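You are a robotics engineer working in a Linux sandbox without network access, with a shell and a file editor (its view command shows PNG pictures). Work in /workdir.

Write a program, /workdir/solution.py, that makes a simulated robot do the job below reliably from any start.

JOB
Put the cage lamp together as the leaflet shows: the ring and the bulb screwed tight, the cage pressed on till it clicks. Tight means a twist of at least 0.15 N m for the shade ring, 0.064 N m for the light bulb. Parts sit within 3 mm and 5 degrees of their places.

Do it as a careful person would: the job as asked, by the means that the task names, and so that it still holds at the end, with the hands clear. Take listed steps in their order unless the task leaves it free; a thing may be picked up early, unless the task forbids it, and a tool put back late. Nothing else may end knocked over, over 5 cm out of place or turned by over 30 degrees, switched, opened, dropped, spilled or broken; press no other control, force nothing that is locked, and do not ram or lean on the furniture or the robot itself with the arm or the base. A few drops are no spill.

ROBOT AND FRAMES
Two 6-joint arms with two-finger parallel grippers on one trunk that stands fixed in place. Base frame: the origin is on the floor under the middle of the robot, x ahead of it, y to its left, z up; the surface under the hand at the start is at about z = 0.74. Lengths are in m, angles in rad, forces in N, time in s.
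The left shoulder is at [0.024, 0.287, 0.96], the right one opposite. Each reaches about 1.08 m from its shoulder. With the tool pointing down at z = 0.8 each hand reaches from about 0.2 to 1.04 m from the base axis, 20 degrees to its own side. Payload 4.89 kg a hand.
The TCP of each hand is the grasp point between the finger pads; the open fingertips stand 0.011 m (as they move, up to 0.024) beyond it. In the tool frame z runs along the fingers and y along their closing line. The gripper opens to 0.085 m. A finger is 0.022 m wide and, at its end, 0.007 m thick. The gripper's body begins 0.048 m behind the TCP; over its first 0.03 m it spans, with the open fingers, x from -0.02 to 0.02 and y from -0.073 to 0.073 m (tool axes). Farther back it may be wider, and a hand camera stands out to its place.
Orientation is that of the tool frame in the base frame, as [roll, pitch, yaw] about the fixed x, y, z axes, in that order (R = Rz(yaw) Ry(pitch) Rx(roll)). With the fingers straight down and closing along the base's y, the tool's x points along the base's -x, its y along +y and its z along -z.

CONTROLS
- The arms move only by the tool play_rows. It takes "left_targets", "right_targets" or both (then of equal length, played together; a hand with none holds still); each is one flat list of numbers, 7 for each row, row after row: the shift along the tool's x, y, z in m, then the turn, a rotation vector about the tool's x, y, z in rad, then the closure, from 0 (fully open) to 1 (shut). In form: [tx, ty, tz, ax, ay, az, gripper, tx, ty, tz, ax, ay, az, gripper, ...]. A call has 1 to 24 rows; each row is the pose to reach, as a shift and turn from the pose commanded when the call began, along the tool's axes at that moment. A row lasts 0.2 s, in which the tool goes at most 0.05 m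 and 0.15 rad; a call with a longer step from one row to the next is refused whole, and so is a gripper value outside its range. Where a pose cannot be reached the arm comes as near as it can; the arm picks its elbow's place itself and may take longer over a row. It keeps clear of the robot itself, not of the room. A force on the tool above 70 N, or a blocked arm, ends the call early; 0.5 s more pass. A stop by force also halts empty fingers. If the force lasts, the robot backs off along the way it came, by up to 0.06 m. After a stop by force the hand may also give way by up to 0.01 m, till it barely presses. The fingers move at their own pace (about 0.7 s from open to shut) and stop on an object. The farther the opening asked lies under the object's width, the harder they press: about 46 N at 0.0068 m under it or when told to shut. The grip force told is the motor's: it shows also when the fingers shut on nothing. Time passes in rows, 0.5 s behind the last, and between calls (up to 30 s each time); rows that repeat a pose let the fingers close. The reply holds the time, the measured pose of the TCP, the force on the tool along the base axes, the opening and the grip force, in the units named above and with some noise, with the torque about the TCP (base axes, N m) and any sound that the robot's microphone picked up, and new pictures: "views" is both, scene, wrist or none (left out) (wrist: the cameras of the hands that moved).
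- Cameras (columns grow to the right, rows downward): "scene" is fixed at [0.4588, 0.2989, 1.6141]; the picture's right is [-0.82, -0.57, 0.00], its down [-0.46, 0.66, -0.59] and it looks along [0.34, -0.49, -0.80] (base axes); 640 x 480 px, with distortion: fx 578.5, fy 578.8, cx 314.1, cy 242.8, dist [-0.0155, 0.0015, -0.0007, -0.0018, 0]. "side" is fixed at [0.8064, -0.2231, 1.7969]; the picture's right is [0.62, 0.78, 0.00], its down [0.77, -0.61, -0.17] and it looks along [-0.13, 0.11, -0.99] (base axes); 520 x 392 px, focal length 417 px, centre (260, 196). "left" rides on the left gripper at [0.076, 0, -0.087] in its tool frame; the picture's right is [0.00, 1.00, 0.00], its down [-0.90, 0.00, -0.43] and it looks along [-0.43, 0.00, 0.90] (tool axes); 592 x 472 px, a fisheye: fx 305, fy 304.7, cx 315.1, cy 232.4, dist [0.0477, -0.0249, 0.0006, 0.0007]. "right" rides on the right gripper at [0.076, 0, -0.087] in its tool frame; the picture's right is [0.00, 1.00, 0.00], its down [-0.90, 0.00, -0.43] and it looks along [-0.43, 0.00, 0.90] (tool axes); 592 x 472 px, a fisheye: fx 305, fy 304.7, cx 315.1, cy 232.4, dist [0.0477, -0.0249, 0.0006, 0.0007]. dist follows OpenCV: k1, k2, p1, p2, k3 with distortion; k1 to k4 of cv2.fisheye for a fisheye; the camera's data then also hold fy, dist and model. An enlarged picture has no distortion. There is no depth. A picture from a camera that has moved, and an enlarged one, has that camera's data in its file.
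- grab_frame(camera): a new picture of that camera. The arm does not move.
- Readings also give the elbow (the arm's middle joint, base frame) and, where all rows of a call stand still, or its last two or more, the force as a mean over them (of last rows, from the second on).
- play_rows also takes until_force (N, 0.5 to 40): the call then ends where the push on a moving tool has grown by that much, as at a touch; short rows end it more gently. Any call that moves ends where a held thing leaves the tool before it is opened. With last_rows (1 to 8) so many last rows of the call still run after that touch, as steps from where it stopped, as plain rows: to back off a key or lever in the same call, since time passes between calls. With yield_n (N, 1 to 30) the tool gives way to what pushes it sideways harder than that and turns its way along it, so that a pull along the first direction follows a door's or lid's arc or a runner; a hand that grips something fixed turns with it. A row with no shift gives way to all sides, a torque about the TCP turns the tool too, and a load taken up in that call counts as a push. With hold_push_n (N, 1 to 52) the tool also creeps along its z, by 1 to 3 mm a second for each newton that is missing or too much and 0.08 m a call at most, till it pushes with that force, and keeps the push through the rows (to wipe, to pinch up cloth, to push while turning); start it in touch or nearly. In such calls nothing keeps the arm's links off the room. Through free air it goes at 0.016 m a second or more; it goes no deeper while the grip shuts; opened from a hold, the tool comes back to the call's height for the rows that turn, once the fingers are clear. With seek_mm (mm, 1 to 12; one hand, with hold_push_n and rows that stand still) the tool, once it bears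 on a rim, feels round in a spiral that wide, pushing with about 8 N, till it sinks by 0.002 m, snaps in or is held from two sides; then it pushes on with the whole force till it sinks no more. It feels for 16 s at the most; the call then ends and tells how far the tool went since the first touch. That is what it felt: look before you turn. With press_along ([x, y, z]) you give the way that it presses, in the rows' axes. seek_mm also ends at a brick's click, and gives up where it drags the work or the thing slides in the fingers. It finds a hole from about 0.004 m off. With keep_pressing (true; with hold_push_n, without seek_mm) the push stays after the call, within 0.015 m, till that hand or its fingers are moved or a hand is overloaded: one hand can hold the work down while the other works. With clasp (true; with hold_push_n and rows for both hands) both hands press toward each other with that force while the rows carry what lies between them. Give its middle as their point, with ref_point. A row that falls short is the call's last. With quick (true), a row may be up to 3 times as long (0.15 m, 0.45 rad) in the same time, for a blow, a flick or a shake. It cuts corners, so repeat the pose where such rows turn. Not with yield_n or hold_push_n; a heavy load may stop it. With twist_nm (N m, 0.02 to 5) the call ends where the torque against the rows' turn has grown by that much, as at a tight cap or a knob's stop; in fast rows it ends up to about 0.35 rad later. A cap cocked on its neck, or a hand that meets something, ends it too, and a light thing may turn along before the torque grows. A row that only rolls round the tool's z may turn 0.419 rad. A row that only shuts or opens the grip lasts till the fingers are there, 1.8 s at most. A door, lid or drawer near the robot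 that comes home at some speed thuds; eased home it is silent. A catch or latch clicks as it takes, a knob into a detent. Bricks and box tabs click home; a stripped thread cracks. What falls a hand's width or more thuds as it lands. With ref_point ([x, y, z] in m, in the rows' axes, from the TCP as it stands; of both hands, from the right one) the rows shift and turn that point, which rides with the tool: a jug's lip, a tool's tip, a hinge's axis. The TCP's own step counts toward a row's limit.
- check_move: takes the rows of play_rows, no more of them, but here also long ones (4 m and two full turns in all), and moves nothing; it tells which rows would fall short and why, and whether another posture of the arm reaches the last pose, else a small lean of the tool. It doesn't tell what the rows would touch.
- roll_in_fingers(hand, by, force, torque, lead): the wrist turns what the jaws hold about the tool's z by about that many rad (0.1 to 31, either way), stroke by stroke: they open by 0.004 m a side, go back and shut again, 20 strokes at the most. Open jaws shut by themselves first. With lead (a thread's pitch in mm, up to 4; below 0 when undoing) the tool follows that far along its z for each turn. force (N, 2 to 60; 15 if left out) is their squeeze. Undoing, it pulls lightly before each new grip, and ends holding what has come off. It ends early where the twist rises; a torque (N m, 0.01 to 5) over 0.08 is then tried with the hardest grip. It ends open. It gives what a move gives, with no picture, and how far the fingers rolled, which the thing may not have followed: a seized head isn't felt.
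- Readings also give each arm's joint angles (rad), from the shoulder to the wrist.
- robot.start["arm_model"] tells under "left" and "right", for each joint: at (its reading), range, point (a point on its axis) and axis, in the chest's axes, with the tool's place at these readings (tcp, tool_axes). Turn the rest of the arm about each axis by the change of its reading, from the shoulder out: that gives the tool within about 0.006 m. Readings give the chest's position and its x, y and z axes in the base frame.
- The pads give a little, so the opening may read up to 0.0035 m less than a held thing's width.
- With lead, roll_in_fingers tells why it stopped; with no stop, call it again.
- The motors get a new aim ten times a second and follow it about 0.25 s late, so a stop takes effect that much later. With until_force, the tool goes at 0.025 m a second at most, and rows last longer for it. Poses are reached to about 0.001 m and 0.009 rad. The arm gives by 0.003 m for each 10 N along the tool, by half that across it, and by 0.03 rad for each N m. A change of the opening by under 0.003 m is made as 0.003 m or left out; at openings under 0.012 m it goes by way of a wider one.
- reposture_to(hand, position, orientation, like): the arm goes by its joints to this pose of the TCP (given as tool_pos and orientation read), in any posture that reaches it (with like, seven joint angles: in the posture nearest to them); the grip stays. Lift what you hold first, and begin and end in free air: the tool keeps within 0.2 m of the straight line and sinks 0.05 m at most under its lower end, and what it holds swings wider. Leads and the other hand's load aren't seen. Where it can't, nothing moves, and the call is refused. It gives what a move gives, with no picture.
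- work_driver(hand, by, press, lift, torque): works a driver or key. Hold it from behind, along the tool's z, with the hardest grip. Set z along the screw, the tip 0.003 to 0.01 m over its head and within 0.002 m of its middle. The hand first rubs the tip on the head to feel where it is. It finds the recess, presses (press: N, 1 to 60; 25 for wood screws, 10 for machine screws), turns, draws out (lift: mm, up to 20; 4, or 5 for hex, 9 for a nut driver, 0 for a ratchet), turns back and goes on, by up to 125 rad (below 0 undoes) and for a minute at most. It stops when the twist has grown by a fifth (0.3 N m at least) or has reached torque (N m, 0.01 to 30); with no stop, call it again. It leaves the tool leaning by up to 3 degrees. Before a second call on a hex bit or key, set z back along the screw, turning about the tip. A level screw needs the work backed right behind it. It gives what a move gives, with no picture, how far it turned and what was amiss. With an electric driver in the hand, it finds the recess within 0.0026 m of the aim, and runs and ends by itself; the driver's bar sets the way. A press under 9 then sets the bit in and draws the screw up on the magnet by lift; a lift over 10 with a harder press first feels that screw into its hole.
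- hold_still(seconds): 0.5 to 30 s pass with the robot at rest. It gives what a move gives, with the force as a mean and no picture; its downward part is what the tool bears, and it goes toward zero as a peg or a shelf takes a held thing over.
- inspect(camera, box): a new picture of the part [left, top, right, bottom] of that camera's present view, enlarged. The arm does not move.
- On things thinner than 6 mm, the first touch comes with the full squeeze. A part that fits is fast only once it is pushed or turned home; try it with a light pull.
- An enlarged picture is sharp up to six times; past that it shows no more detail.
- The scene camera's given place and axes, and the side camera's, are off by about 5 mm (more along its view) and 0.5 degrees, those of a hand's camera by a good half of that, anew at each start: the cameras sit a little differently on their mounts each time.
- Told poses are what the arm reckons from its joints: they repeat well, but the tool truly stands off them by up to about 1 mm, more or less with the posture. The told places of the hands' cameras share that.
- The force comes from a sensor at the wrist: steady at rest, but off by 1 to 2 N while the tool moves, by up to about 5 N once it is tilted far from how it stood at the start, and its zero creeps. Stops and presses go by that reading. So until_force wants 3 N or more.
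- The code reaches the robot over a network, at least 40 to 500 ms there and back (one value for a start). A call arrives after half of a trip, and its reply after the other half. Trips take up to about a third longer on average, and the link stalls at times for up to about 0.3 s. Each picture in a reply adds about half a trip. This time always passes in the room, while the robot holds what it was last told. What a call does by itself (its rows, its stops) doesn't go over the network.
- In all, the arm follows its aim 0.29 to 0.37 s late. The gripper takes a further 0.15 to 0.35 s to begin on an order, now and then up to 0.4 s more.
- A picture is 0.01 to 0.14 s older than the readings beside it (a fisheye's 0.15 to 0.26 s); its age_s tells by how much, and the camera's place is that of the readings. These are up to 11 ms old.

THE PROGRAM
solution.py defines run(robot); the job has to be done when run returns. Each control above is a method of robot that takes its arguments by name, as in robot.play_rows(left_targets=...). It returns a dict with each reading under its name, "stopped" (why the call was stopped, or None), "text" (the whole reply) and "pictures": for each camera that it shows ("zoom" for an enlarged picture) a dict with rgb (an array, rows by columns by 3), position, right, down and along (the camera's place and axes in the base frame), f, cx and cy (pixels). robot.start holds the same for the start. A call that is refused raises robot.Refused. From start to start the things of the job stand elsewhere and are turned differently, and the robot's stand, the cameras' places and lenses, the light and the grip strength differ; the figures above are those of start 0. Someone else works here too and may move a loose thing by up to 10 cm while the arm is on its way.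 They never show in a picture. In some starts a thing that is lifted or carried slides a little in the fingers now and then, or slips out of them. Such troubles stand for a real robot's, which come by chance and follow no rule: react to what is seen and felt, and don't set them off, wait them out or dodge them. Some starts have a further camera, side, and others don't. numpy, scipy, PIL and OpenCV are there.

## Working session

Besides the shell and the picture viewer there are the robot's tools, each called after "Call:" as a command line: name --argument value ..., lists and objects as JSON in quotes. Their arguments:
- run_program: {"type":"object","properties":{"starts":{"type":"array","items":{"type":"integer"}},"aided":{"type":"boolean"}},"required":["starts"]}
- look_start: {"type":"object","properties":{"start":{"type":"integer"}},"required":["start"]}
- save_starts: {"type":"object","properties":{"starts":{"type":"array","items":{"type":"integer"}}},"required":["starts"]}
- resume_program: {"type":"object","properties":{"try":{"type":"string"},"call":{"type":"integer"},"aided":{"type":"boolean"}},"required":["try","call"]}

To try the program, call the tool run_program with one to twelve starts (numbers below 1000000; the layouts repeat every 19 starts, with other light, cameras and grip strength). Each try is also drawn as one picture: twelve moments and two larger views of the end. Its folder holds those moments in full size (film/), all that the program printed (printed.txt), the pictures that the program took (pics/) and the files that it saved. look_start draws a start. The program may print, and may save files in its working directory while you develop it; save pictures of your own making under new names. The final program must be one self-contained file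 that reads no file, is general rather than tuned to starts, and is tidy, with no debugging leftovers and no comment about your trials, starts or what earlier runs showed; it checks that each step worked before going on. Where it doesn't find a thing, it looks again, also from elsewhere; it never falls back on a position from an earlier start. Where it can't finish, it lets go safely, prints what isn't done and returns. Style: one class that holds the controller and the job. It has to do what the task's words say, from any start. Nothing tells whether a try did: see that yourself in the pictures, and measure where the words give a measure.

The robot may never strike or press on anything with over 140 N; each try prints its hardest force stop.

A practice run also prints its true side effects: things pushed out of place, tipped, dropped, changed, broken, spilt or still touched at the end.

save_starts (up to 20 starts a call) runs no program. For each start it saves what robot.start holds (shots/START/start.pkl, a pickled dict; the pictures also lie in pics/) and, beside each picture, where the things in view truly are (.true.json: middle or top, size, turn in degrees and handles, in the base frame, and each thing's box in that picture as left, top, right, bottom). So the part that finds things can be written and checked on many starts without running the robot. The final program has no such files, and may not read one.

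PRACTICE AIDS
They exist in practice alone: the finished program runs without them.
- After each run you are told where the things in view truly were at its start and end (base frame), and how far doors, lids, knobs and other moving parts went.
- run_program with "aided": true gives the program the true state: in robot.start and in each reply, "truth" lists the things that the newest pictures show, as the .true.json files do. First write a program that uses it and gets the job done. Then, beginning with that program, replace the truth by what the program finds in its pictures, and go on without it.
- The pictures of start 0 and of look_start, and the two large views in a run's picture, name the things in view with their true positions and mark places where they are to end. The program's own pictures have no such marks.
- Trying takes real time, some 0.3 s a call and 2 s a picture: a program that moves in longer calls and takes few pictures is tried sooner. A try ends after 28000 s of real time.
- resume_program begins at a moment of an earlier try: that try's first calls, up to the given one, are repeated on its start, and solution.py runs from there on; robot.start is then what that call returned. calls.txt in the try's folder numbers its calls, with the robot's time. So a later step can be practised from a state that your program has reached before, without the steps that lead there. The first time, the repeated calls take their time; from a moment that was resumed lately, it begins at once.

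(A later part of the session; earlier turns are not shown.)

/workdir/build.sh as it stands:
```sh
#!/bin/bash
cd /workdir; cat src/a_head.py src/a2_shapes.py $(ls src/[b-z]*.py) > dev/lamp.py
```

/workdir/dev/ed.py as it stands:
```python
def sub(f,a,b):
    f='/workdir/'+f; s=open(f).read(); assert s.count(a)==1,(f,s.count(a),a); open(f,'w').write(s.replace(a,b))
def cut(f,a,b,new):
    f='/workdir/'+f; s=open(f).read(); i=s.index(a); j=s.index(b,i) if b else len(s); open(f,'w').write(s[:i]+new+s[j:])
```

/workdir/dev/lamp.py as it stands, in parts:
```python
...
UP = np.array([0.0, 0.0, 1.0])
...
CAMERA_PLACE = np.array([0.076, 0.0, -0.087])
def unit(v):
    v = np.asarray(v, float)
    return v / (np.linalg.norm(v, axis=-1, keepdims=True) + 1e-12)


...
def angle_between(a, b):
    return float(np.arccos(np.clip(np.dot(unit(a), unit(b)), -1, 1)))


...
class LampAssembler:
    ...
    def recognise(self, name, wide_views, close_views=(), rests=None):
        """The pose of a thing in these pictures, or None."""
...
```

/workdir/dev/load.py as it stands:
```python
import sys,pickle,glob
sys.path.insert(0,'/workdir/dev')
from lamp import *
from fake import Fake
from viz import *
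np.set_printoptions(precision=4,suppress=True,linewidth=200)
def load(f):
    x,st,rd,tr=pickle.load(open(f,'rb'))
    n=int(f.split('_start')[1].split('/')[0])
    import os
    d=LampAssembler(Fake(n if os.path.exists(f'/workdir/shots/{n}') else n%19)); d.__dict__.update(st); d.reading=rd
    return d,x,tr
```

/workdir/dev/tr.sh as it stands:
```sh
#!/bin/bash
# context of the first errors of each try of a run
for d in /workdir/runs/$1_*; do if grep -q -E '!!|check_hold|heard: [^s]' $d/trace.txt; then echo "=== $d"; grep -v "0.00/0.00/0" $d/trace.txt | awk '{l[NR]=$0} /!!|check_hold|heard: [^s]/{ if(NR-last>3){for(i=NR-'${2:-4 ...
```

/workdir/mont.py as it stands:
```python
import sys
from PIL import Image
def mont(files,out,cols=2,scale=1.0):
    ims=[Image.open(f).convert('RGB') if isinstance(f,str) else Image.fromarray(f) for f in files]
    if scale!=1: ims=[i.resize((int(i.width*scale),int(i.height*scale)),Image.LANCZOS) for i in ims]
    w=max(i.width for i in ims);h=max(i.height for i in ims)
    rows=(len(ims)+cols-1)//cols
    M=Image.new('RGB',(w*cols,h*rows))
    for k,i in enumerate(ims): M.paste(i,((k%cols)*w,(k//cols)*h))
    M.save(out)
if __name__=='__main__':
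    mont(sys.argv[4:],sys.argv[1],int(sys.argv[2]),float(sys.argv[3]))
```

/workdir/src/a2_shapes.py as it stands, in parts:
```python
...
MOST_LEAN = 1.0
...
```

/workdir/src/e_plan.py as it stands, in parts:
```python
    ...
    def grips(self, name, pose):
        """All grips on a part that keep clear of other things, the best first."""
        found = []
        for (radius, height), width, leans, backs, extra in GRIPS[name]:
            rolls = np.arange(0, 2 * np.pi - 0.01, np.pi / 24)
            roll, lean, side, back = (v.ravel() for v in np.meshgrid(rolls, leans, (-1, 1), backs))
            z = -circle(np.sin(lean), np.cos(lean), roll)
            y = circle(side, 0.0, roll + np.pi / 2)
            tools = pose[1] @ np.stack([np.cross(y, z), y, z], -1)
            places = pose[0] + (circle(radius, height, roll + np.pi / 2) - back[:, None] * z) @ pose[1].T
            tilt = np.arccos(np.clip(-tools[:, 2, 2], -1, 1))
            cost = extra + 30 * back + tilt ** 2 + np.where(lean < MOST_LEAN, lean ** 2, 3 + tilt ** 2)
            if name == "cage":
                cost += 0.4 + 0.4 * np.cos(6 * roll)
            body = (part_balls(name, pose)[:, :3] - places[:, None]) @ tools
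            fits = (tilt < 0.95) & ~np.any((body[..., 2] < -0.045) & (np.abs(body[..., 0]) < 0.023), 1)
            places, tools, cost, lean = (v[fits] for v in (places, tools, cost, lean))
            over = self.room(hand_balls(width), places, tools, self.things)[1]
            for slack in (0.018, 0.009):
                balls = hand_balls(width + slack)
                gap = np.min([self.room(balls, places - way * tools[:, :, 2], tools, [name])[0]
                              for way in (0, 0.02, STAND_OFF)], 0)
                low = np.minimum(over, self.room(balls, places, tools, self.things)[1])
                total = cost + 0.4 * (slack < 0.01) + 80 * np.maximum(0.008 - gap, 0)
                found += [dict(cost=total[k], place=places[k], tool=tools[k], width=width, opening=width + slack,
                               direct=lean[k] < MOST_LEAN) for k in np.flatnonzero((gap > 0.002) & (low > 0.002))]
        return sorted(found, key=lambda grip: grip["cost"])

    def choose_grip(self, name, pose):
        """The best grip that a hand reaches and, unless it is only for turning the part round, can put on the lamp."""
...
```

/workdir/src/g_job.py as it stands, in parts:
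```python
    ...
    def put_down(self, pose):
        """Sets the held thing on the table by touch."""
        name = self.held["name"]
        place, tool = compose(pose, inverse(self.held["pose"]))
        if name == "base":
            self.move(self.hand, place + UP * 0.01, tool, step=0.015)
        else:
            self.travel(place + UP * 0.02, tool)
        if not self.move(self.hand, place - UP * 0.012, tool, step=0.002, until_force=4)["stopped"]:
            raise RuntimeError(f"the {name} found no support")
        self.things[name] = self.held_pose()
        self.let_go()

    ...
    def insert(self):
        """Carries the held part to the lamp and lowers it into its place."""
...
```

Call:
run_program --starts '[5,6,7,14,15,16,17,18,19,21,22,23]' --aided true

```text
start 5: the program ran to its end; ended at 941 s after 418 calls; force stops 0; side effects: none; picture: runs/018_start5/film.png
truly, at the start (base frame, m): lamp base middle [0.868, 0.038, 0.781], turned 33.0 degrees; brass sleeve middle [0.772, 0.305, 0.761], turned -6.0 degrees; enamel shade middle [0.901, 0.286, 0.764], turned -175.0 degrees; shade ring middle [0.704, -0.254, 0.755], turned -121.0 degrees; light bulb middle [0.845, -0.253, 0.765], turned 135.0 degrees; wire cage middle [0.982, -0.187, 0.774], turned 127.0 degrees; bulb board middle [0.83, -0.22, 0.752], turned -90.0 degrees; shade board middle [0.814, 0.298, 0.743], turned -88.0 degrees
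truly, at the end (base frame, m): lamp base middle [0.763, 0.002, 0.781], turned 32.0 degrees; brass sleeve middle [0.763, 0.002, 0.779], turned -7.0 degrees; enamel shade middle [0.763, 0.002, 0.812], turned 153.0 degrees; shade ring middle [0.763, 0.002, 0.806], turned -145.0 degrees; light bulb middle [0.763, 0.002, 0.838], turned -165.0 degrees; wire cage middle [0.763, 0.002, 0.852], turned 120.0 degrees; shade board middle [0.814, 0.298, 0.743], turned -88.0 degrees; bulb board middle [0.83, -0.22, 0.752], turned -90.0 degrees
The lamp is put together.

start 6: the program ran to its end; ended at 688 s after 361 calls; force stops 0; side effects: none; picture: runs/018_start6/film.png
truly, at the start (base frame, m): lamp base middle [0.869, -0.153, 0.781], turned 148.0 degrees; brass sleeve middle [0.744, 0.117, 0.761], turned -83.0 degrees; enamel shade middle [0.9, 0.123, 0.764], turned 66.0 degrees; shade ring middle [0.778, -0.427, 0.754], turned 143.0 degrees; light bulb middle [0.875, -0.4, 0.766], turned 60.0 degrees; wire cage middle [0.978, -0.401, 0.778], turned 165.0 degrees; shade board middle [0.833, 0.128, 0.743], turned -83.0 degrees; bulb board middle [0.845, -0.366, 0.752], turned -92.0 degrees
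truly, at the end (base frame, m): lamp base middle [0.723, -0.064, 0.781], turned 149.0 degrees; brass sleeve middle [0.724, -0.064, 0.779], turned -97.0 degrees; enamel shade middle [0.723, -0.063, 0.812], turned 36.0 degrees; shade ring middle [0.723, -0.064, 0.806], turned 141.0 degrees; light bulb middle [0.723, -0.064, 0.838], turned -136.0 degrees; wire cage middle [0.723, -0.064, 0.852], turned 133.0 degrees; bulb board middle [0.845, -0.37, 0.752], turned -88.0 degrees
The lamp is put together.

start 7: the program ran to its end; ended at 982 s after 479 calls; force stops 0; side effects: none; picture: runs/018_start7/film.png
truly, at the start (base frame, m): lamp base middle [0.844, 0.092, 0.781], turned 69.0 degrees; brass sleeve middle [0.748, 0.34, 0.761], turned -88.0 degrees; enamel shade middle [0.883, 0.345, 0.764], turned -88.0 degrees; shade ring middle [0.835, -0.236, 0.753], turned 2.0 degrees; light bulb middle [0.693, -0.197, 0.763], turned -166.0 degrees; wire cage middle [0.956, -0.16, 0.776], turned -174.0 degrees; shade board middle [0.838, 0.344, 0.743], turned -88.0 degrees
truly, at the end (base frame, m): lamp base middle [0.745, 0.022, 0.781], turned 68.0 degrees; brass sleeve middle [0.746, 0.023, 0.779], turned -104.0 degrees; enamel shade middle [0.746, 0.023, 0.812], turned -118.0 degrees; shade ring middle [0.745, 0.022, 0.806], turned -21.0 degrees; light bulb middle [0.745, 0.022, 0.838], turned -151.0 degrees; wire cage middle [0.955, -0.158, 0.776], turned -175.0 degrees; shade board middle [0.838, 0.344, 0.743], turned -88.0 degrees
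Trouble: the cage found no support.
Trouble: the cage found no support.
Trouble: the cage found no support.
Trouble: the cage found no support.
Trouble: the cage found no support.
Not done: pressing on the cage.

start 14: the program ran to its end; ended at 786 s after 400 calls; force stops 0; side effects: none; picture: runs/018_start14/film.png
truly, at the start (base frame, m): lamp base middle [0.828, 0.11, 0.781], turned -135.0 degrees; brass sleeve middle [0.739, 0.328, 0.761], turned 173.0 degrees; enamel shade middle [0.863, 0.34, 0.764], turned -91.0 degrees; shade ring middle [0.686, -0.182, 0.755], turned -6.0 degrees; light bulb middle [0.838, -0.213, 0.766], turned 14.0 degrees; wire cage middle [0.979, -0.244, 0.77], turned 54.0 degrees; shade board middle [0.818, 0.341, 0.743], turned -91.0 degrees
truly, at the end (base frame, m): lamp base middle [0.731, 0.051, 0.781], turned -134.0 degrees; brass sleeve middle [0.73, 0.052, 0.779], turned 174.0 degrees; enamel shade middle [0.731, 0.051, 0.812], turned -120.0 degrees; shade ring middle [0.731, 0.051, 0.806], turned -41.0 degrees; light bulb middle [0.837, -0.213, 0.766], turned 41.0 degrees; wire cage middle [0.979, -0.244, 0.77], turned 54.0 degrees; shade board middle [0.818, 0.341, 0.743], turned -91.0 degrees
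Trouble: the lamp is no longer where it was.
Trouble: the lamp is no longer where it was.
Trouble: the lamp is no longer where it was.
Trouble: the lamp is no longer where it was.
Trouble: the lamp is no longer where it was.
Not done: screwing in the bulb, pressing on the cage.

start 15: the program ran to its end; ended at 728 s after 386 calls; force stops 0; side effects: none; picture: runs/018_start15/film.png
truly, at the start (base frame, m): lamp base middle [0.787, -0.009, 0.781], turned -144.0 degrees; brass sleeve middle [0.724, 0.245, 0.761], turned 4.0 degrees; enamel shade middle [0.872, 0.258, 0.764], turned -89.0 degrees; shade ring middle [0.635, -0.345, 0.749], turned 126.0 degrees; light bulb middle [0.739, -0.365, 0.76], turned -149.0 degrees; wire cage middle [0.876, -0.252, 0.776], turned -38.0 degrees; shade board middle [0.794, 0.222, 0.743], turned -88.0 degrees; bulb board middle [0.8, -0.268, 0.752], turned -84.0 degrees
truly, at the end (base frame, m): lamp base middle [0.757, -0.003, 0.781], turned -138.0 degrees; brass sleeve middle [0.758, -0.002, 0.779], turned 11.0 degrees; enamel shade middle [0.758, -0.003, 0.812], turned -113.0 degrees; shade ring middle [0.757, -0.003, 0.806], turned 109.0 degrees; light bulb middle [0.757, -0.003, 0.838], turned 177.0 degrees; wire cage middle [0.757, -0.003, 0.852], turned 120.0 degrees; bulb board middle [0.8, -0.268, 0.752], turned -84.0 degrees; shade board middle [0.794, 0.222, 0.743], turned -88.0 degrees
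Trouble: the shade is no longer where it was.
The lamp is put together.

start 16: the program ran to its end; ended at 853 s after 428 calls; force stops 0; side effects: none; picture: runs/018_start16/film.png
truly, at the start (base frame, m): lamp base middle [0.851, -0.205, 0.781], turned -169.0 degrees; brass sleeve middle [0.736, 0.128, 0.761], turned 152.0 degrees; enamel shade middle [0.886, 0.139, 0.764], turned -81.0 degrees; shade ring middle [0.759, -0.443, 0.753], turned -177.0 degrees; light bulb middle [0.805, -0.366, 0.765], turned -130.0 degrees; wire cage middle [0.944, -0.446, 0.773], turned 20.0 degrees; shade board middle [0.827, 0.153, 0.743], turned -94.0 degrees; bulb board middle [0.847, -0.375, 0.752], turned -89.0 degrees
truly, at the end (base frame, m): lamp base middle [0.726, -0.066, 0.781], turned -170.0 degrees; brass sleeve middle [0.726, -0.065, 0.779], turned 151.0 degrees; enamel shade middle [0.726, -0.066, 0.812], turned -110.0 degrees; shade ring middle [0.726, -0.066, 0.806], turned 161.0 degrees; light bulb middle [0.726, -0.066, 0.838], turned -157.0 degrees; wire cage middle [0.726, -0.066, 0.852], turned 120.0 degrees; bulb board middle [0.847, -0.375, 0.752], turned -89.0 degrees
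Trouble: the cage found no support.
The lamp is put together.

start 17: the program ran to its end; ended at 836 s after 388 calls; force stops 0; side effects: none; picture: runs/018_start17/film.png
truly, at the start (base frame, m): lamp base middle [0.825, -0.038, 0.781], turned 53.0 degrees; brass sleeve middle [0.709, 0.3, 0.761], turned 102.0 degrees; enamel shade middle [0.869, 0.286, 0.764], turned 173.0 degrees; shade ring middle [0.697, -0.19, 0.755], turned 137.0 degrees; light bulb middle [0.697, -0.29, 0.763], turned -77.0 degrees; wire cage middle [0.904, -0.293, 0.771], turned 28.0 degrees; bulb board middle [0.78, -0.22, 0.752], turned -90.0 degrees; shade board middle [0.789, 0.306, 0.743], turned -104.0 degrees
truly, at the end (base frame, m): lamp base middle [0.761, -0.003, 0.781], turned 52.0 degrees; brass sleeve middle [0.761, -0.002, 0.779], turned 100.0 degrees; enamel shade middle [0.761, -0.002, 0.812], turned 139.0 degrees; shade ring middle [0.761, -0.003, 0.806], turned 111.0 degrees; light bulb middle [0.761, -0.003, 0.838], turned -105.0 degrees; wire cage middle [0.761, -0.003, 0.852], turned 120.0 degrees; shade board middle [0.789, 0.305, 0.743], turned -104.0 degrees; bulb board middle [0.78, -0.22, 0.752], turned -90.0 degrees
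The lamp is put together.

start 18: the program ran to its end; ended at 783 s after 414 calls; force stops 0; side effects: none; picture: runs/018_start18/film.png
truly, at the start (base frame, m): lamp base middle [0.821, 0.001, 0.781], turned -153.0 degrees; brass sleeve middle [0.686, 0.31, 0.761], turned -106.0 degrees; enamel shade middle [0.838, 0.286, 0.764], turned -10.0 degrees; shade ring middle [0.74, -0.2, 0.755], turned 178.0 degrees; light bulb middle [0.789, -0.276, 0.76], turned 115.0 degrees; wire cage middle [0.901, -0.225, 0.776], turned 1.0 degrees; shade board middle [0.772, 0.285, 0.743], turned -106.0 degrees; bulb board middle [0.801, -0.202, 0.752], turned -85.0 degrees
truly, at the end (base frame, m): lamp base middle [0.766, 0.001, 0.781], turned -153.0 degrees; brass sleeve middle [0.765, 0.001, 0.779], turned -105.0 degrees; enamel shade middle [0.766, 0.002, 0.812], turned -42.0 degrees; shade ring middle [0.766, 0.001, 0.806], turned 155.0 degrees; light bulb middle [0.766, 0.001, 0.838], turned -131.0 degrees; wire cage middle [0.766, 0.001, 0.852], turned 119.0 degrees; shade board middle [0.772, 0.285, 0.743], turned -106.0 degrees; bulb board middle [0.801, -0.202, 0.752], turned -85.0 degrees
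Trouble: the sleeve is no longer where it was.
The lamp is put together.

start 19: the program ran to its end; ended at 733 s after 375 calls; force stops 0; side effects: none; picture: runs/018_start19/film.png
truly, at the start (base frame, m): lamp base middle [0.81, -0.183, 0.781], turned -177.0 degrees; brass sleeve middle [0.723, 0.114, 0.761], turned -86.0 degrees; enamel shade middle [0.858, 0.123, 0.764], turned -86.0 degrees; shade ring middle [0.686, -0.418, 0.755], turned -16.0 degrees; light bulb middle [0.81, -0.414, 0.765], turned 4.0 degrees; wire cage middle [0.875, -0.432, 0.776], turned -152.0 degrees; bulb board middle [0.786, -0.38, 0.752], turned -85.0 degrees; shade board middle [0.813, 0.12, 0.743], turned -86.0 degrees
truly, at the end (base frame, m): lamp base middle [0.72, -0.065, 0.781], turned -178.0 degrees; brass sleeve middle [0.72, -0.064, 0.779], turned -88.0 degrees; enamel shade middle [0.721, -0.065, 0.812], turned -111.0 degrees; shade ring middle [0.72, -0.065, 0.806], turned -22.0 degrees; light bulb middle [0.72, -0.065, 0.838], turned -149.0 degrees; wire cage middle [0.72, -0.065, 0.852], turned 117.0 degrees; bulb board middle [0.786, -0.38, 0.752], turned -85.0 degrees
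The lamp is put together.

start 21: the program ran to its end; ended at 696 s after 370 calls; force stops 0; side effects: none; picture: runs/018_start21/film.png
truly, at the start (base frame, m): lamp base middle [0.841, 0.118, 0.781], turned 7.0 degrees; brass sleeve middle [0.735, 0.3, 0.761], turned -90.0 degrees; enamel shade middle [0.905, 0.333, 0.764], turned 61.0 degrees; shade ring middle [0.724, -0.215, 0.755], turned -18.0 degrees; light bulb middle [0.711, -0.356, 0.76], turned -177.0 degrees; wire cage middle [0.953, -0.226, 0.778], turned -161.0 degrees; shade board middle [0.825, 0.3, 0.743], turned -90.0 degrees; bulb board middle [0.82, -0.221, 0.752], turned -76.0 degrees
truly, at the end (base frame, m): lamp base middle [0.728, 0.052, 0.781], turned 8.0 degrees; brass sleeve middle [0.728, 0.053, 0.779], turned -106.0 degrees; enamel shade middle [0.728, 0.051, 0.812], turned 42.0 degrees; shade ring middle [0.728, 0.052, 0.806], turned -23.0 degrees; light bulb middle [0.728, 0.052, 0.838], turned -100.0 degrees; wire cage middle [0.728, 0.052, 0.852], turned 134.0 degrees; shade board middle [0.825, 0.3, 0.743], turned -90.0 degrees; bulb board middle [0.82, -0.221, 0.752], turned -76.0 degrees
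The lamp is put together.

start 22: the program ran to its end; ended at 758 s after 388 calls; force stops 0; side effects: none; picture: runs/018_start22/film.png
truly, at the start (base frame, m): lamp base middle [0.847, 0.067, 0.781], turned -43.0 degrees; brass sleeve middle [0.782, 0.338, 0.761], turned 29.0 degrees; enamel shade middle [0.923, 0.321, 0.764], turned -175.0 degrees; shade ring middle [0.716, -0.238, 0.753], turned -134.0 degrees; light bulb middle [0.83, -0.17, 0.786], turned 0.0 degrees; wire cage middle [0.925, -0.207, 0.776], turned 54.0 degrees; bulb board middle [0.83, -0.17, 0.752], turned -90.0 degrees; shade board middle [0.861, 0.359, 0.743], turned -98.0 degrees
truly, at the end (base frame, m): lamp base middle [0.753, 0.015, 0.781], turned -44.0 degrees; brass sleeve middle [0.754, 0.016, 0.779], turned 30.0 degrees; enamel shade middle [0.754, 0.015, 0.812], turned 161.0 degrees; shade ring middle [0.753, 0.015, 0.806], turned -133.0 degrees; light bulb middle [0.753, 0.015, 0.838], turned 1.0 degrees; wire cage middle [0.753, 0.015, 0.852], turned 120.0 degrees; shade board middle [0.861, 0.359, 0.743], turned -98.0 degrees
The lamp is put together.

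start 23: the program ran to its end; ended at 665 s after 365 calls; force stops 0; side effects: none; picture: runs/018_start23/film.png
truly, at the start (base frame, m): lamp base middle [0.777, -0.03, 0.781], turned -17.0 degrees; brass sleeve middle [0.697, 0.274, 0.761], turned -101.0 degrees; enamel shade middle [0.83, 0.25, 0.764], turned -101.0 degrees; shade ring middle [0.668, -0.328, 0.755], turned 97.0 degrees; light bulb middle [0.7, -0.241, 0.766], turned 80.0 degrees; wire cage middle [0.901, -0.328, 0.774], turned 161.0 degrees; shade board middle [0.786, 0.258, 0.743], turned -101.0 degrees; bulb board middle [0.78, -0.27, 0.752], turned -90.0 degrees
truly, at the end (base frame, m): lamp base middle [0.755, -0.017, 0.781], turned -17.0 degrees; brass sleeve middle [0.755, -0.016, 0.779], turned -101.0 degrees; enamel shade middle [0.755, -0.017, 0.812], turned -132.0 degrees; shade ring middle [0.755, -0.017, 0.806], turned 103.0 degrees; light bulb middle [0.755, -0.017, 0.838], turned -146.0 degrees; wire cage middle [0.755, -0.017, 0.852], turned 135.0 degrees; bulb board middle [0.78, -0.27, 0.752], turned -90.0 degrees; shade board middle [0.786, 0.258, 0.743], turned -101.0 degrees
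The lamp is put together.
```

```bash
cd /workdir && dev/tr.sh 018 7 1; for s in 6; do awk '/screw bulb/{f=1} f' runs/018_start$s/trace.txt | grep -v -E "recognise (base|shade|holder)|twist" | cut -c1-200 | head -50; done
```

```text
=== /workdir/runs/018_start14
 421.9 #218      refit bulb 0.76 d [-1.6 -0.3  1.1] 0.1 err [-1.  -1.2 -0.6] tilt 76.4/78
 425.1 #220      refit bulb 0.79 d [0.1 0.4 0. ] 0.1 err [-0.9 -0.7 -0.6] tilt 76.5/78
 434.6 #225      hold 0.0448 [-0.9, 0.2, 4.5]
 436.5 #227      refit bulb 0.73 d [ 0.2  0.  -0.3] 0.1 err [-0.9 -0.8 -1.4] tilt 76.4/77
 436.5 #227    insert
 446.3 #232      refit bulb 0.85 d [ 0.9 -1.2  0.3] 0.1 err [0.  0.2 0.5] tilt 0.2/2
 446.3 #233      lamp 0.00 d [0. 0. 0.] err [-0.3 -0.1 -0.9] tilt 0.0/0
 446.3 #233     !! insert the lamp is no longer where it was
--
=== /workdir/runs/018_start15
 154.0 #88  put_on shade
 154.0 #88   locate shade
 159.0 #92     recognise shade 0.99/0.81/1 (array([0.871, 0.256, 0.746]), 'err [-0.9 -2.3 -0.4] tilt 0.1/0')
 159.0 #92   pick shade
 159.0 #92     grip shade ('left', 'cost 0.00', 'direct', True, 'w', 0.0036, 0.022, 'z', array([-0.,  0., -1.]), 'x', array([-0.,  1.,  0.]), 'lean 0.00') 0.0s
 165.8 #96     refit shade 0.74 d [0.2 1.1 0. ] 0.4 err [-0.8 -1.3 -0.4] tilt 0.3/0
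 168.9 #98     refit shade FAILED 0.11
 168.9 #98    !! pick the shade is no longer where it was
--
=== /workdir/runs/018_start16
 622.7 #316      grip cage ('right', 'cost 3.02', 'direct', False, 'w', 0.0638, 0.082, 'z', array([-0.03,  0.09, -1.  ]), 'x', array([-0.35,  0.93,  0.09]), 'lean 1.95') 0.3s
 634.2 #320      refit cage 0.57 d [-0.2  0.4 -0.2] 0.1 err [ 0.3 -1.4 -1.7] tilt 116.9/117
 637.6 #322      refit cage 0.58 d [ 0.1  0.1 -0.5] 0.1 err [ 0.4 -1.3 -2.2] tilt 116.8/117
 647.6 #327      hold 0.0648 [-0.2, 0.4, 0.4]
 649.6 #329      refit cage 0.57 d [-0.7 -0.1 -0.1] 0.2 err [-0.2 -0.4 -1.6] tilt 116.7/117
 649.6 #329     grip cage ('right', 'cost 1.60', 'direct', True, 'w', 0.0638, 0.082, 'z', array([ 0.53, -0.47, -0.7 ]), 'x', array([ 0.52, -0.47,  0.71]), 'lean 0.99') 0.6s
 649.6 #329    put_down
 665.8 #334     !! put_down the cage found no support
--
=== /workdir/runs/018_start18
 110.0 #60  put_on sleeve
 110.0 #60   locate sleeve
 114.8 #64     recognise sleeve 0.85/0.73/1 (array([0.685, 0.311, 0.744]), 'err [-0.7  0.8 -1.8] tilt 0.3/0')
 114.8 #64     recognise shade 0.99/0.62/1 (array([0.837, 0.284, 0.743]), 'err [-0.6 -1.7 -2.7] tilt 0.1/0')
 114.8 #64   pick sleeve
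 114.8 #64     grip sleeve ('left', 'cost 0.00', 'direct', True, 'w', 0.049, 0.067, 'z', array([ 0.01, -0.  , -1.  ]), 'x', array([-0.,  1., -0.]), 'lean 0.00') 0.1s
 121.6 #68     refit sleeve FAILED 0.06
 121.6 #68    !! pick the sleeve is no longer where it was
--
=== /workdir/runs/018_start7
 632.2 #318      grip cage ('right', 'cost 3.15', 'direct', False, 'w', 0.0638, 0.082, 'z', array([ 0.12,  0.05, -0.99]), 'x', array([ 0.12, -0.99, -0.04]), 'lean 1.83') 0.3s
 641.3 #322      refit cage 0.54 d [ 0.7 -0.2  0.2] 0.2 err [ 0.6 -1.1 -1.7] tilt 102.7/103
 644.8 #324      refit cage 0.51 d [-0.   0.2 -0.2] 0.1 err [ 0.6 -0.9 -1.9] tilt 102.7/103
 654.4 #329      hold 0.0639 [0.3, -0.6, -0.6]
 656.4 #331      refit cage 0.54 d [ 0.6 -0.4 -0.1] 0.2 err [ 0.4 -1.2 -2.2] tilt 102.4/103
 656.4 #331     grip cage ('right', 'cost 1.59', 'direct', True, 'w', 0.0638, 0.082, 'z', array([ 0.54, -0.58, -0.61]), 'x', array([ 0.43, -0.44,  0.79]), 'lean 0.87') 0.4s
 656.4 #331    put_down
 664.4 #333     !! put_down the cage found no support
--
 399.4 #210  screw bulb
 399.4 #210   put_on bulb
 399.4 #210    locate bulb
 409.1 #217      recognise bulb 1.53/0.57/4 (array([ 0.911, -0.386,  0.754]), 'err [ 0.1 -0.7 -2.3] tilt 75.4/78')
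 409.1 #217      recognise cage 2.08/0.71/4 (array([ 0.964, -0.454,  0.771]), 'err [-0.  -0.7 -0.8] tilt 84.0/84')
 409.1 #217    pick bulb
 409.1 #217      grip bulb ('right', 'cost 1.58', 'direct', True, 'w', 0.046, 0.064, 'z', array([ 0.3 ,  0.36, -0.88]), 'x', array([0.91, 0.18, 0.38]), 'lean 0.90') 0.4s
 425.2 #222      refit bulb 0.68 d [0.6 0.4 0.4] 0.5 err [ 0.8 -0.6 -2. ] tilt 75.5/78
 428.2 #224      refit bulb 0.63 d [-0.5  0.2 -0.1] 0.2 err [ 0.3 -0.6 -2. ] tilt 75.4/78
 437.1 #229      hold 0.0448 [0.5, 0.5, 5.4]
 439.1 #231      refit bulb 0.62 d [ 1.5 -1.   0.7] 2.9 err [ 0.1 -0.3 -2.4] tilt 72.6/72
 439.1 #231    insert
 450.1 #236      refit bulb 0.54 d [ 4.5  0.5 -2.2] 3.7 err [ 2.4  0.3 -1.3] tilt 3.4/4
 450.1 #237      lamp 0.73 d [1.1 0.  0.8] err [ 1.4  0.1 -0.9] tilt 0.0/0
 452.1 #239      refit bulb 0.59 d [ 0.4  0.4 -0. ] 0.7 err [ 2.3  0.2 -0.5] tilt 0.7/1
 452.1 #240      lamp 0.71 d [-0.4  0.   0.2] err [ 1.   0.1 -0.6] tilt 0.0/0
 458.8 #243       stop: ['stopped in row 13 (right hand): the force on the tool changed by as much as was asked; the commanded pose now '] [0.7189, -0.0663, 0.8771] [4.1, 1.2, 0.6] 0.04 0.0448 None
 462.7 #245    check_seat bulb
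 462.7 #246      refit bulb 0.69 d [-1.1 -1.4  0.1] 1.0 err [ 0.4 -1.  -0.9] tilt 1.0/0
 466.2 #249    lamp 0.66 d [-1.  -1.  -0.1] err [ 0.  -0.8 -0.7] tilt 0.0/0
 466.2 #249   check_seat bulb
 466.2 #250     refit bulb 0.81 d [-0.  -0.1  0.9] 0.1 err [-0.  -0.9 -0.1] tilt 0.1/0
 479.7 #257    hold 0.0445 [0.2, 0.2, 0.1]
 509.8 #269    hold 0.0448 [-1.7, 3.1, 1.6]
 541.1 #281    hold 0.0456 [-1.5, 3.2, 0.7]
 573.5 #293    hold 0.0456 [-1.3, 3.0, 2.2]
 585.2 #296     stop: ['stopped in row 9 (right hand): the torque grew by the amount asked; the commanded pose is now the measured one'] [0.7235, -0.0644, 0.8581] [0.2, 0.5, 0.2] -0.1 0.0456 None
 607.5 #312   check_seat bulb
 607.5 #313     refit bulb 0.73 d [-0.   0.4  0.5] 0.0 err [-0.  -0.5  1. ] tilt 0.0/0
 607.5 #313  press_cage
 607.5 #313   put_on cage
 607.5 #313    locate cage
 617.7 #320      recognise cage 1.96/0.52/3 (array([ 0.97 , -0.449,  0.77 ]), 'err [ 1.5 -0.  -1.9] tilt 83.7/84')
 617.7 #320    pick cage
 617.7 #320      grip cage ('right', 'cost 1.81', 'direct', True, 'w', 0.0638, 0.082, 'z', array([ 0.12, -0.49, -0.86]), 'x', array([-0.32, -0.84,  0.44]), 'lean 0.99') 0.4s
 628.7 #324      refit cage 0.55 d [-0.2 -0.6  0.4] 0.1 err [ 1.3 -0.6 -1.5] tilt 83.6/84
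 631.9 #326      refit cage 0.50 d [0.1 0.2 0. ] 0.0 err [ 1.4 -0.3 -1.5] tilt 83.7/84
 641.2 #331      hold 0.0642 [-2.7, 0.7, -1.7]
 643.1 #333      refit cage 0.54 d [ 0.8 -0.6  0.1] 0.2 err [ 1.3  0.2 -1.7] tilt 83.8/84
 643.1 #333    insert
 651.2 #337      refit cage 0.54 d [-1.9 -0.1  2.1] 1.0 err [ 2.1 -0.3  0.1] tilt 0.9/1
 651.2 #338      lamp 0.75 d [0.6 0.2 0.2] err [ 0.7 -0.7 -0.5] tilt 0.0/0
 653.3 #340      refit cage 0.54 d [ 0.1  0.1 -0.3] 0.0 err [ 2.1  0.1 -0.5] tilt 0.3/0
 653.3 #341      lamp 0.75 d [-0.  -0.1 -0.1] err [ 0.6 -0.7 -0.6] tilt 0.0/0
 659.2 #344      refit cage 0.59 d [-0.1 -0.1 -0.1] 0.1 err [ 2.  -0.6 -0.7] tilt 0.3/0
 659.2 #345      lamp 0.60 d [ 0.2  0.2 -1.1] err [ 0.8 -0.6 -1.8] tilt 0.0/0
 665.9 #348       stop: ['stopped in row 13 (right hand): the force on the tool changed by as much as was asked; the commanded pose now '] [0.7214, -0.0654, 0.8516] [0.0, 0.0, 3.4] 0.04 0.0638 None
 669.1 #350    check_seat cage
 669.1 #351      refit cage 0.59 d [ 0.8  0.3 -0.3] 0.2 err [ 1.8 -0.2 -0.6] tilt 0.2/0
 673.3 #354    lamp 0.55 d [-0.1  0.1 -0.2] err [ 0.7 -0.5 -2. ] tilt 0.0/0
```

```bash
cd /workdir && sed -n '325,345p' runs/018_start7/calls.txt; grep -A8 -m1 "656.4 #331    put_down" runs/018_start7/trace.txt | cut -c1-250;  grep -A8 -m1 "649.6 #329    put_down" runs/018_start16/trace.txt | cut -c1-250; python mont.py v/a.png 2 0.9 runs/018_start14/pics/$(ls runs/018_start14/pics | grep zoom.png | sed -n '46p') runs/018_start14/pics/$(ls runs/018_start14/pics | grep zoom.png | sed -n '47p'); ls runs/018_start14/pics | grep -n zoom.png | wc -l; grep -c inspect <(head -233 runs/018_start14/calls.txt)
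```

```text
325 646.7 s play_rows
326 649.6 s play_rows
327 651.0 s play_rows
328 653.0 s play_rows
329 654.4 s play_rows
330 656.4 s play_rows
331 656.5 s inspect
332 659.8 s play_rows
333 664.4 s play_rows
334 666.4 s play_rows
335 669.1 s play_rows
336 672.4 s play_rows
337 673.8 s play_rows
338 675.8 s play_rows
339 677.5 s play_rows
340 680.7 s play_rows
341 680.9 s grab_frame
342 682.3 s play_rows
343 686.3 s play_rows
344 686.5 s grab_frame
345 693.5 s play_rows
 656.4 #331    put_down
 664.4 #333     !! put_down the cage found no support
 664.4 #333    !! put_on the cage found no support
 664.4 #333   !! press_cage the cage found no support
 664.4 #333  free_hand
 666.4 #334   put_down
 672.4 #336      stop: ['stopped in row 13 (right hand): the force on the tool changed by as much as was asked; the commanded pose now '] [0.9552, -0.1641, 0.775] [0.8, -0.4, 0.0] 0.05 0.0639 None
 675.8 #338  survey
 686.3 #344    recognise shade 0.88/0.46/1 (array([0.747, 0.022, 0.793]), 'err [ 0.5 -1.2 -1.4] tilt 0.1/0')
 649.6 #329    put_down
 665.8 #334     !! put_down the cage found no support
 665.8 #334    !! put_on the cage found no support
 665.8 #334   !! press_cage the cage found no support
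 665.8 #334  free_hand
 667.9 #335   put_down
 682.1 #340      stop: ['stopped in row 16 (right hand): the force on the tool changed by as much as was asked; the commanded pose now '] [0.9435, -0.4448, 0.7697] [-0.6, 0.4, 0.7] 0.0 0.0635 None
 685.5 #342  survey
 696.0 #348    recognise shade 0.86/0.47/1 (array([ 0.727, -0.065,  0.794]), 'err [0.3 1.1 0. ] tilt 0.4/0')
80
52
```

```bash
cd /workdir && python mont.py v/a.png 2 0.9 runs/018_start14/pics/$(ls runs/018_start14/pics | grep zoom.png | sed -n '51p') runs/018_start14/pics/$(ls runs/018_start14/pics | grep zoom.png | sed -n '52p'); grep -m1 "grip bulb" runs/018_start14/trace.txt
```

```text
 412.6 #214      grip bulb ('right', 'cost 1.77', 'direct', True, 'w', 0.046, 0.064, 'z', array([ 0.55,  0.19, -0.81]), 'x', array([-0.84,  0.14, -0.53]), 'lean 0.75') 0.6s
```

View /workdir/v/a.png

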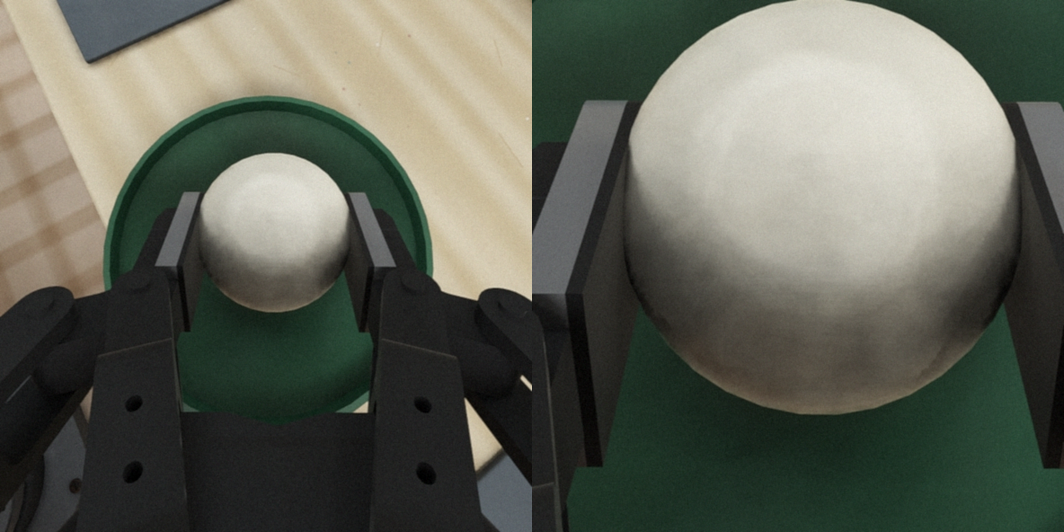

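```bash
cd /workdir && PYTHONPATH=dev python - <<'EOF'
from ed import *
f='src/e_plan.py'
sub(f,'''            cost = extra + 30 * back + tilt ** 2 + np.where(lean < MOST_LEAN, lean ** 2, 3 + tilt ** 2)
''','''            direct = (lean < MOST_LEAN) & (tools @ unit(CAMERA_PLACE) @ pose[1][:, 2] < 0.85)
            cost = extra + 30 * back + 0.01 * tools[:, 0, 0] + tilt ** 2 + np.where(direct, lean ** 2, 3 + tilt ** 2)
''')
sub(f,'places, tools, cost, lean = (v[fits] for v in (places, tools, cost, lean))','places, tools, cost, direct = (v[fits] for v in (places, tools, cost, direct))')
sub(f,'direct=lean[k] < MOST_LEAN)','direct=direct[k])')
sub('src/g_job.py','place - UP * 0.012, tool, step=0.002, until_force=4','place - UP * 0.025, tool, step=0.002, until_force=4')
EOF
./build.sh; cat > /tmp/c.py <<'EOF'
import sys,time; sys.path.insert(0,'/workdir/dev')
from load import *
for f in sorted(glob.glob('runs/018_start*/*_rec_bulb.pkl')):
    d,(name,a,k),tr=load(f)
    pose=d.recognise(name,*a,**k); d.things[name]=pose
    t=time.time(); g=d.choose_grip(name,pose)
    print(f[5:],'tilt %.0f'%np.degrees(angle_between(pose[1][:,2],UP)),pose[0].round(3),pose[1][:,2].round(2),g and ('%.2f'%g['cost'],g['hand'],bool(g['direct']),g['width'],g['tool'][:,2].round(2),'lean %.2f'%angle_between(-g['tool'][:,2],pose[1][:,2])),'%.1f'%(time.time()-t))
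EOF
python /tmp/c.py
```

```text
018_start14/0412_rec_bulb.pkl tilt 76 [ 0.877 -0.212  0.755] [-0.97 -0.05  0.23] ('3.58', 'right', False, 0.046, array([-0.02,  0.23, -0.97]), 'lean 1.35') 0.6
018_start14/0492_rec_bulb.pkl tilt 76 [ 0.877 -0.211  0.755] [-0.97 -0.05  0.24] ('3.60', 'right', False, 0.046, array([-0.02,  0.25, -0.97]), 'lean 1.35') 0.5
018_start14/0571_rec_bulb.pkl tilt 77 [ 0.876 -0.211  0.755] [-0.97 -0.05  0.23] ('3.62', 'right', False, 0.046, array([-0.02,  0.36, -0.93]), 'lean 1.35') 0.5
018_start14/0650_rec_bulb.pkl tilt 76 [ 0.876 -0.212  0.755] [-0.97 -0.03  0.24] ('3.61', 'right', False, 0.046, array([-0.01,  0.35, -0.94]), 'lean 1.35') 0.6
018_start14/0730_rec_bulb.pkl tilt 77 [ 0.876 -0.212  0.755] [-0.97 -0.04  0.23] ('3.61', 'right', False, 0.046, array([-0.01,  0.35, -0.93]), 'lean 1.35') 0.5
018_start15/0442_rec_bulb.pkl tilt 77 [ 0.747 -0.402  0.749] [-0.2   0.95  0.22] ('1.37', 'right', True, 0.046, array([ 0.08, -0.42, -0.9 ]), 'lean 0.90') 0.5
018_start16/0422_rec_bulb.pkl tilt 74 [ 0.815 -0.405  0.755] [-0.23  0.94  0.27] ('1.10', 'right', True, 0.046, array([ 0.24, -0.6 , -0.76]), 'lean 0.60') 0.5
018_start17/0466_rec_bulb.pkl tilt 69 [ 0.709 -0.327  0.748] [-0.09  0.93  0.36] ('0.89', 'right', True, 0.046, array([ 0.06, -0.68, -0.73]), 'lean 0.45') 0.5
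018_start18/0442_rec_bulb.pkl tilt 79 [ 0.751 -0.283  0.751] [0.96 0.2  0.18] ('3.42', 'right', False, 0.046, array([-0.06,  0.1 , -0.99]), 'lean 1.35') 0.5
018_start18/0492_rec_bulb.pkl tilt 76 [ 0.779 -0.373  0.75 ] [-0.49  0.84  0.24] ('1.26', 'right', True, 0.046, array([ 0.33, -0.58, -0.74]), 'lean 0.60') 0.6
018_start18/0503_rec_bulb.pkl tilt 77 [ 0.778 -0.374  0.75 ] [-0.48  0.85  0.22] ('1.28', 'right', True, 0.046, array([ 0.33, -0.59, -0.73]), 'lean 0.60') 0.5
018_start19/0424_rec_bulb.pkl tilt 75 [ 0.832 -0.381  0.755] [-0.53 -0.81  0.25] ('1.30', 'right', True, 0.046, array([ 0.14,  0.56, -0.82]), 'lean 0.75') 0.5
018_start19/0435_rec_bulb.pkl tilt 75 [ 0.832 -0.382  0.753] [-0.53 -0.81  0.27] ('1.29', 'right', True, 0.046, array([ 0.13,  0.55, -0.83]), 'lean 0.75') 0.5
018_start21/0418_rec_bulb.pkl tilt 77 [ 0.702 -0.318  0.75 ] [ 0.22 -0.95  0.22] ('1.37', 'right', True, 0.046, array([-0.09,  0.42, -0.9 ]), 'lean 0.90') 0.5
018_start22/0426_rec_bulb.pkl tilt 2 [ 0.829 -0.172  0.749] [0.03 0.03 1.  ] ('-0.01', 'right', True, 0.046, array([-0.03, -0.03, -1.  ]), 'lean 0.00') 0.7
018_start23/0395_rec_bulb.pkl tilt 74 [ 0.707 -0.205  0.753] [-0.18 -0.94  0.28] ('0.95', 'right', True, 0.046, array([ 0.11,  0.62, -0.77]), 'lean 0.60') 0.5
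018_start5/0505_rec_bulb.pkl tilt 78 [ 0.807 -0.253  0.755] [0.98 0.03 0.21] ('3.54', 'right', False, 0.046, array([-0.17,  0.25, -0.95]), 'lean 1.20') 0.5
018_start5/0563_rec_bulb.pkl tilt 77 [ 0.849 -0.381  0.749] [-0.66  0.72  0.23] ('1.37', 'right', True, 0.046, array([ 0.3 , -0.31, -0.9 ]), 'lean 0.90') 0.5
018_start6/0409_rec_bulb.pkl tilt 75 [ 0.911 -0.386  0.754] [-0.9  -0.36  0.25] ('1.59', 'right', True, 0.046, array([ 0.3 ,  0.36, -0.88]), 'lean 0.90') 0.6
018_start7/0434_rec_bulb.pkl tilt 69 [ 0.656 -0.206  0.747] [0.91 0.19 0.36] ('0.95', 'right', True, 0.046, array([-0.56, -0.09, -0.83]), 'lean 0.60') 0.5
```

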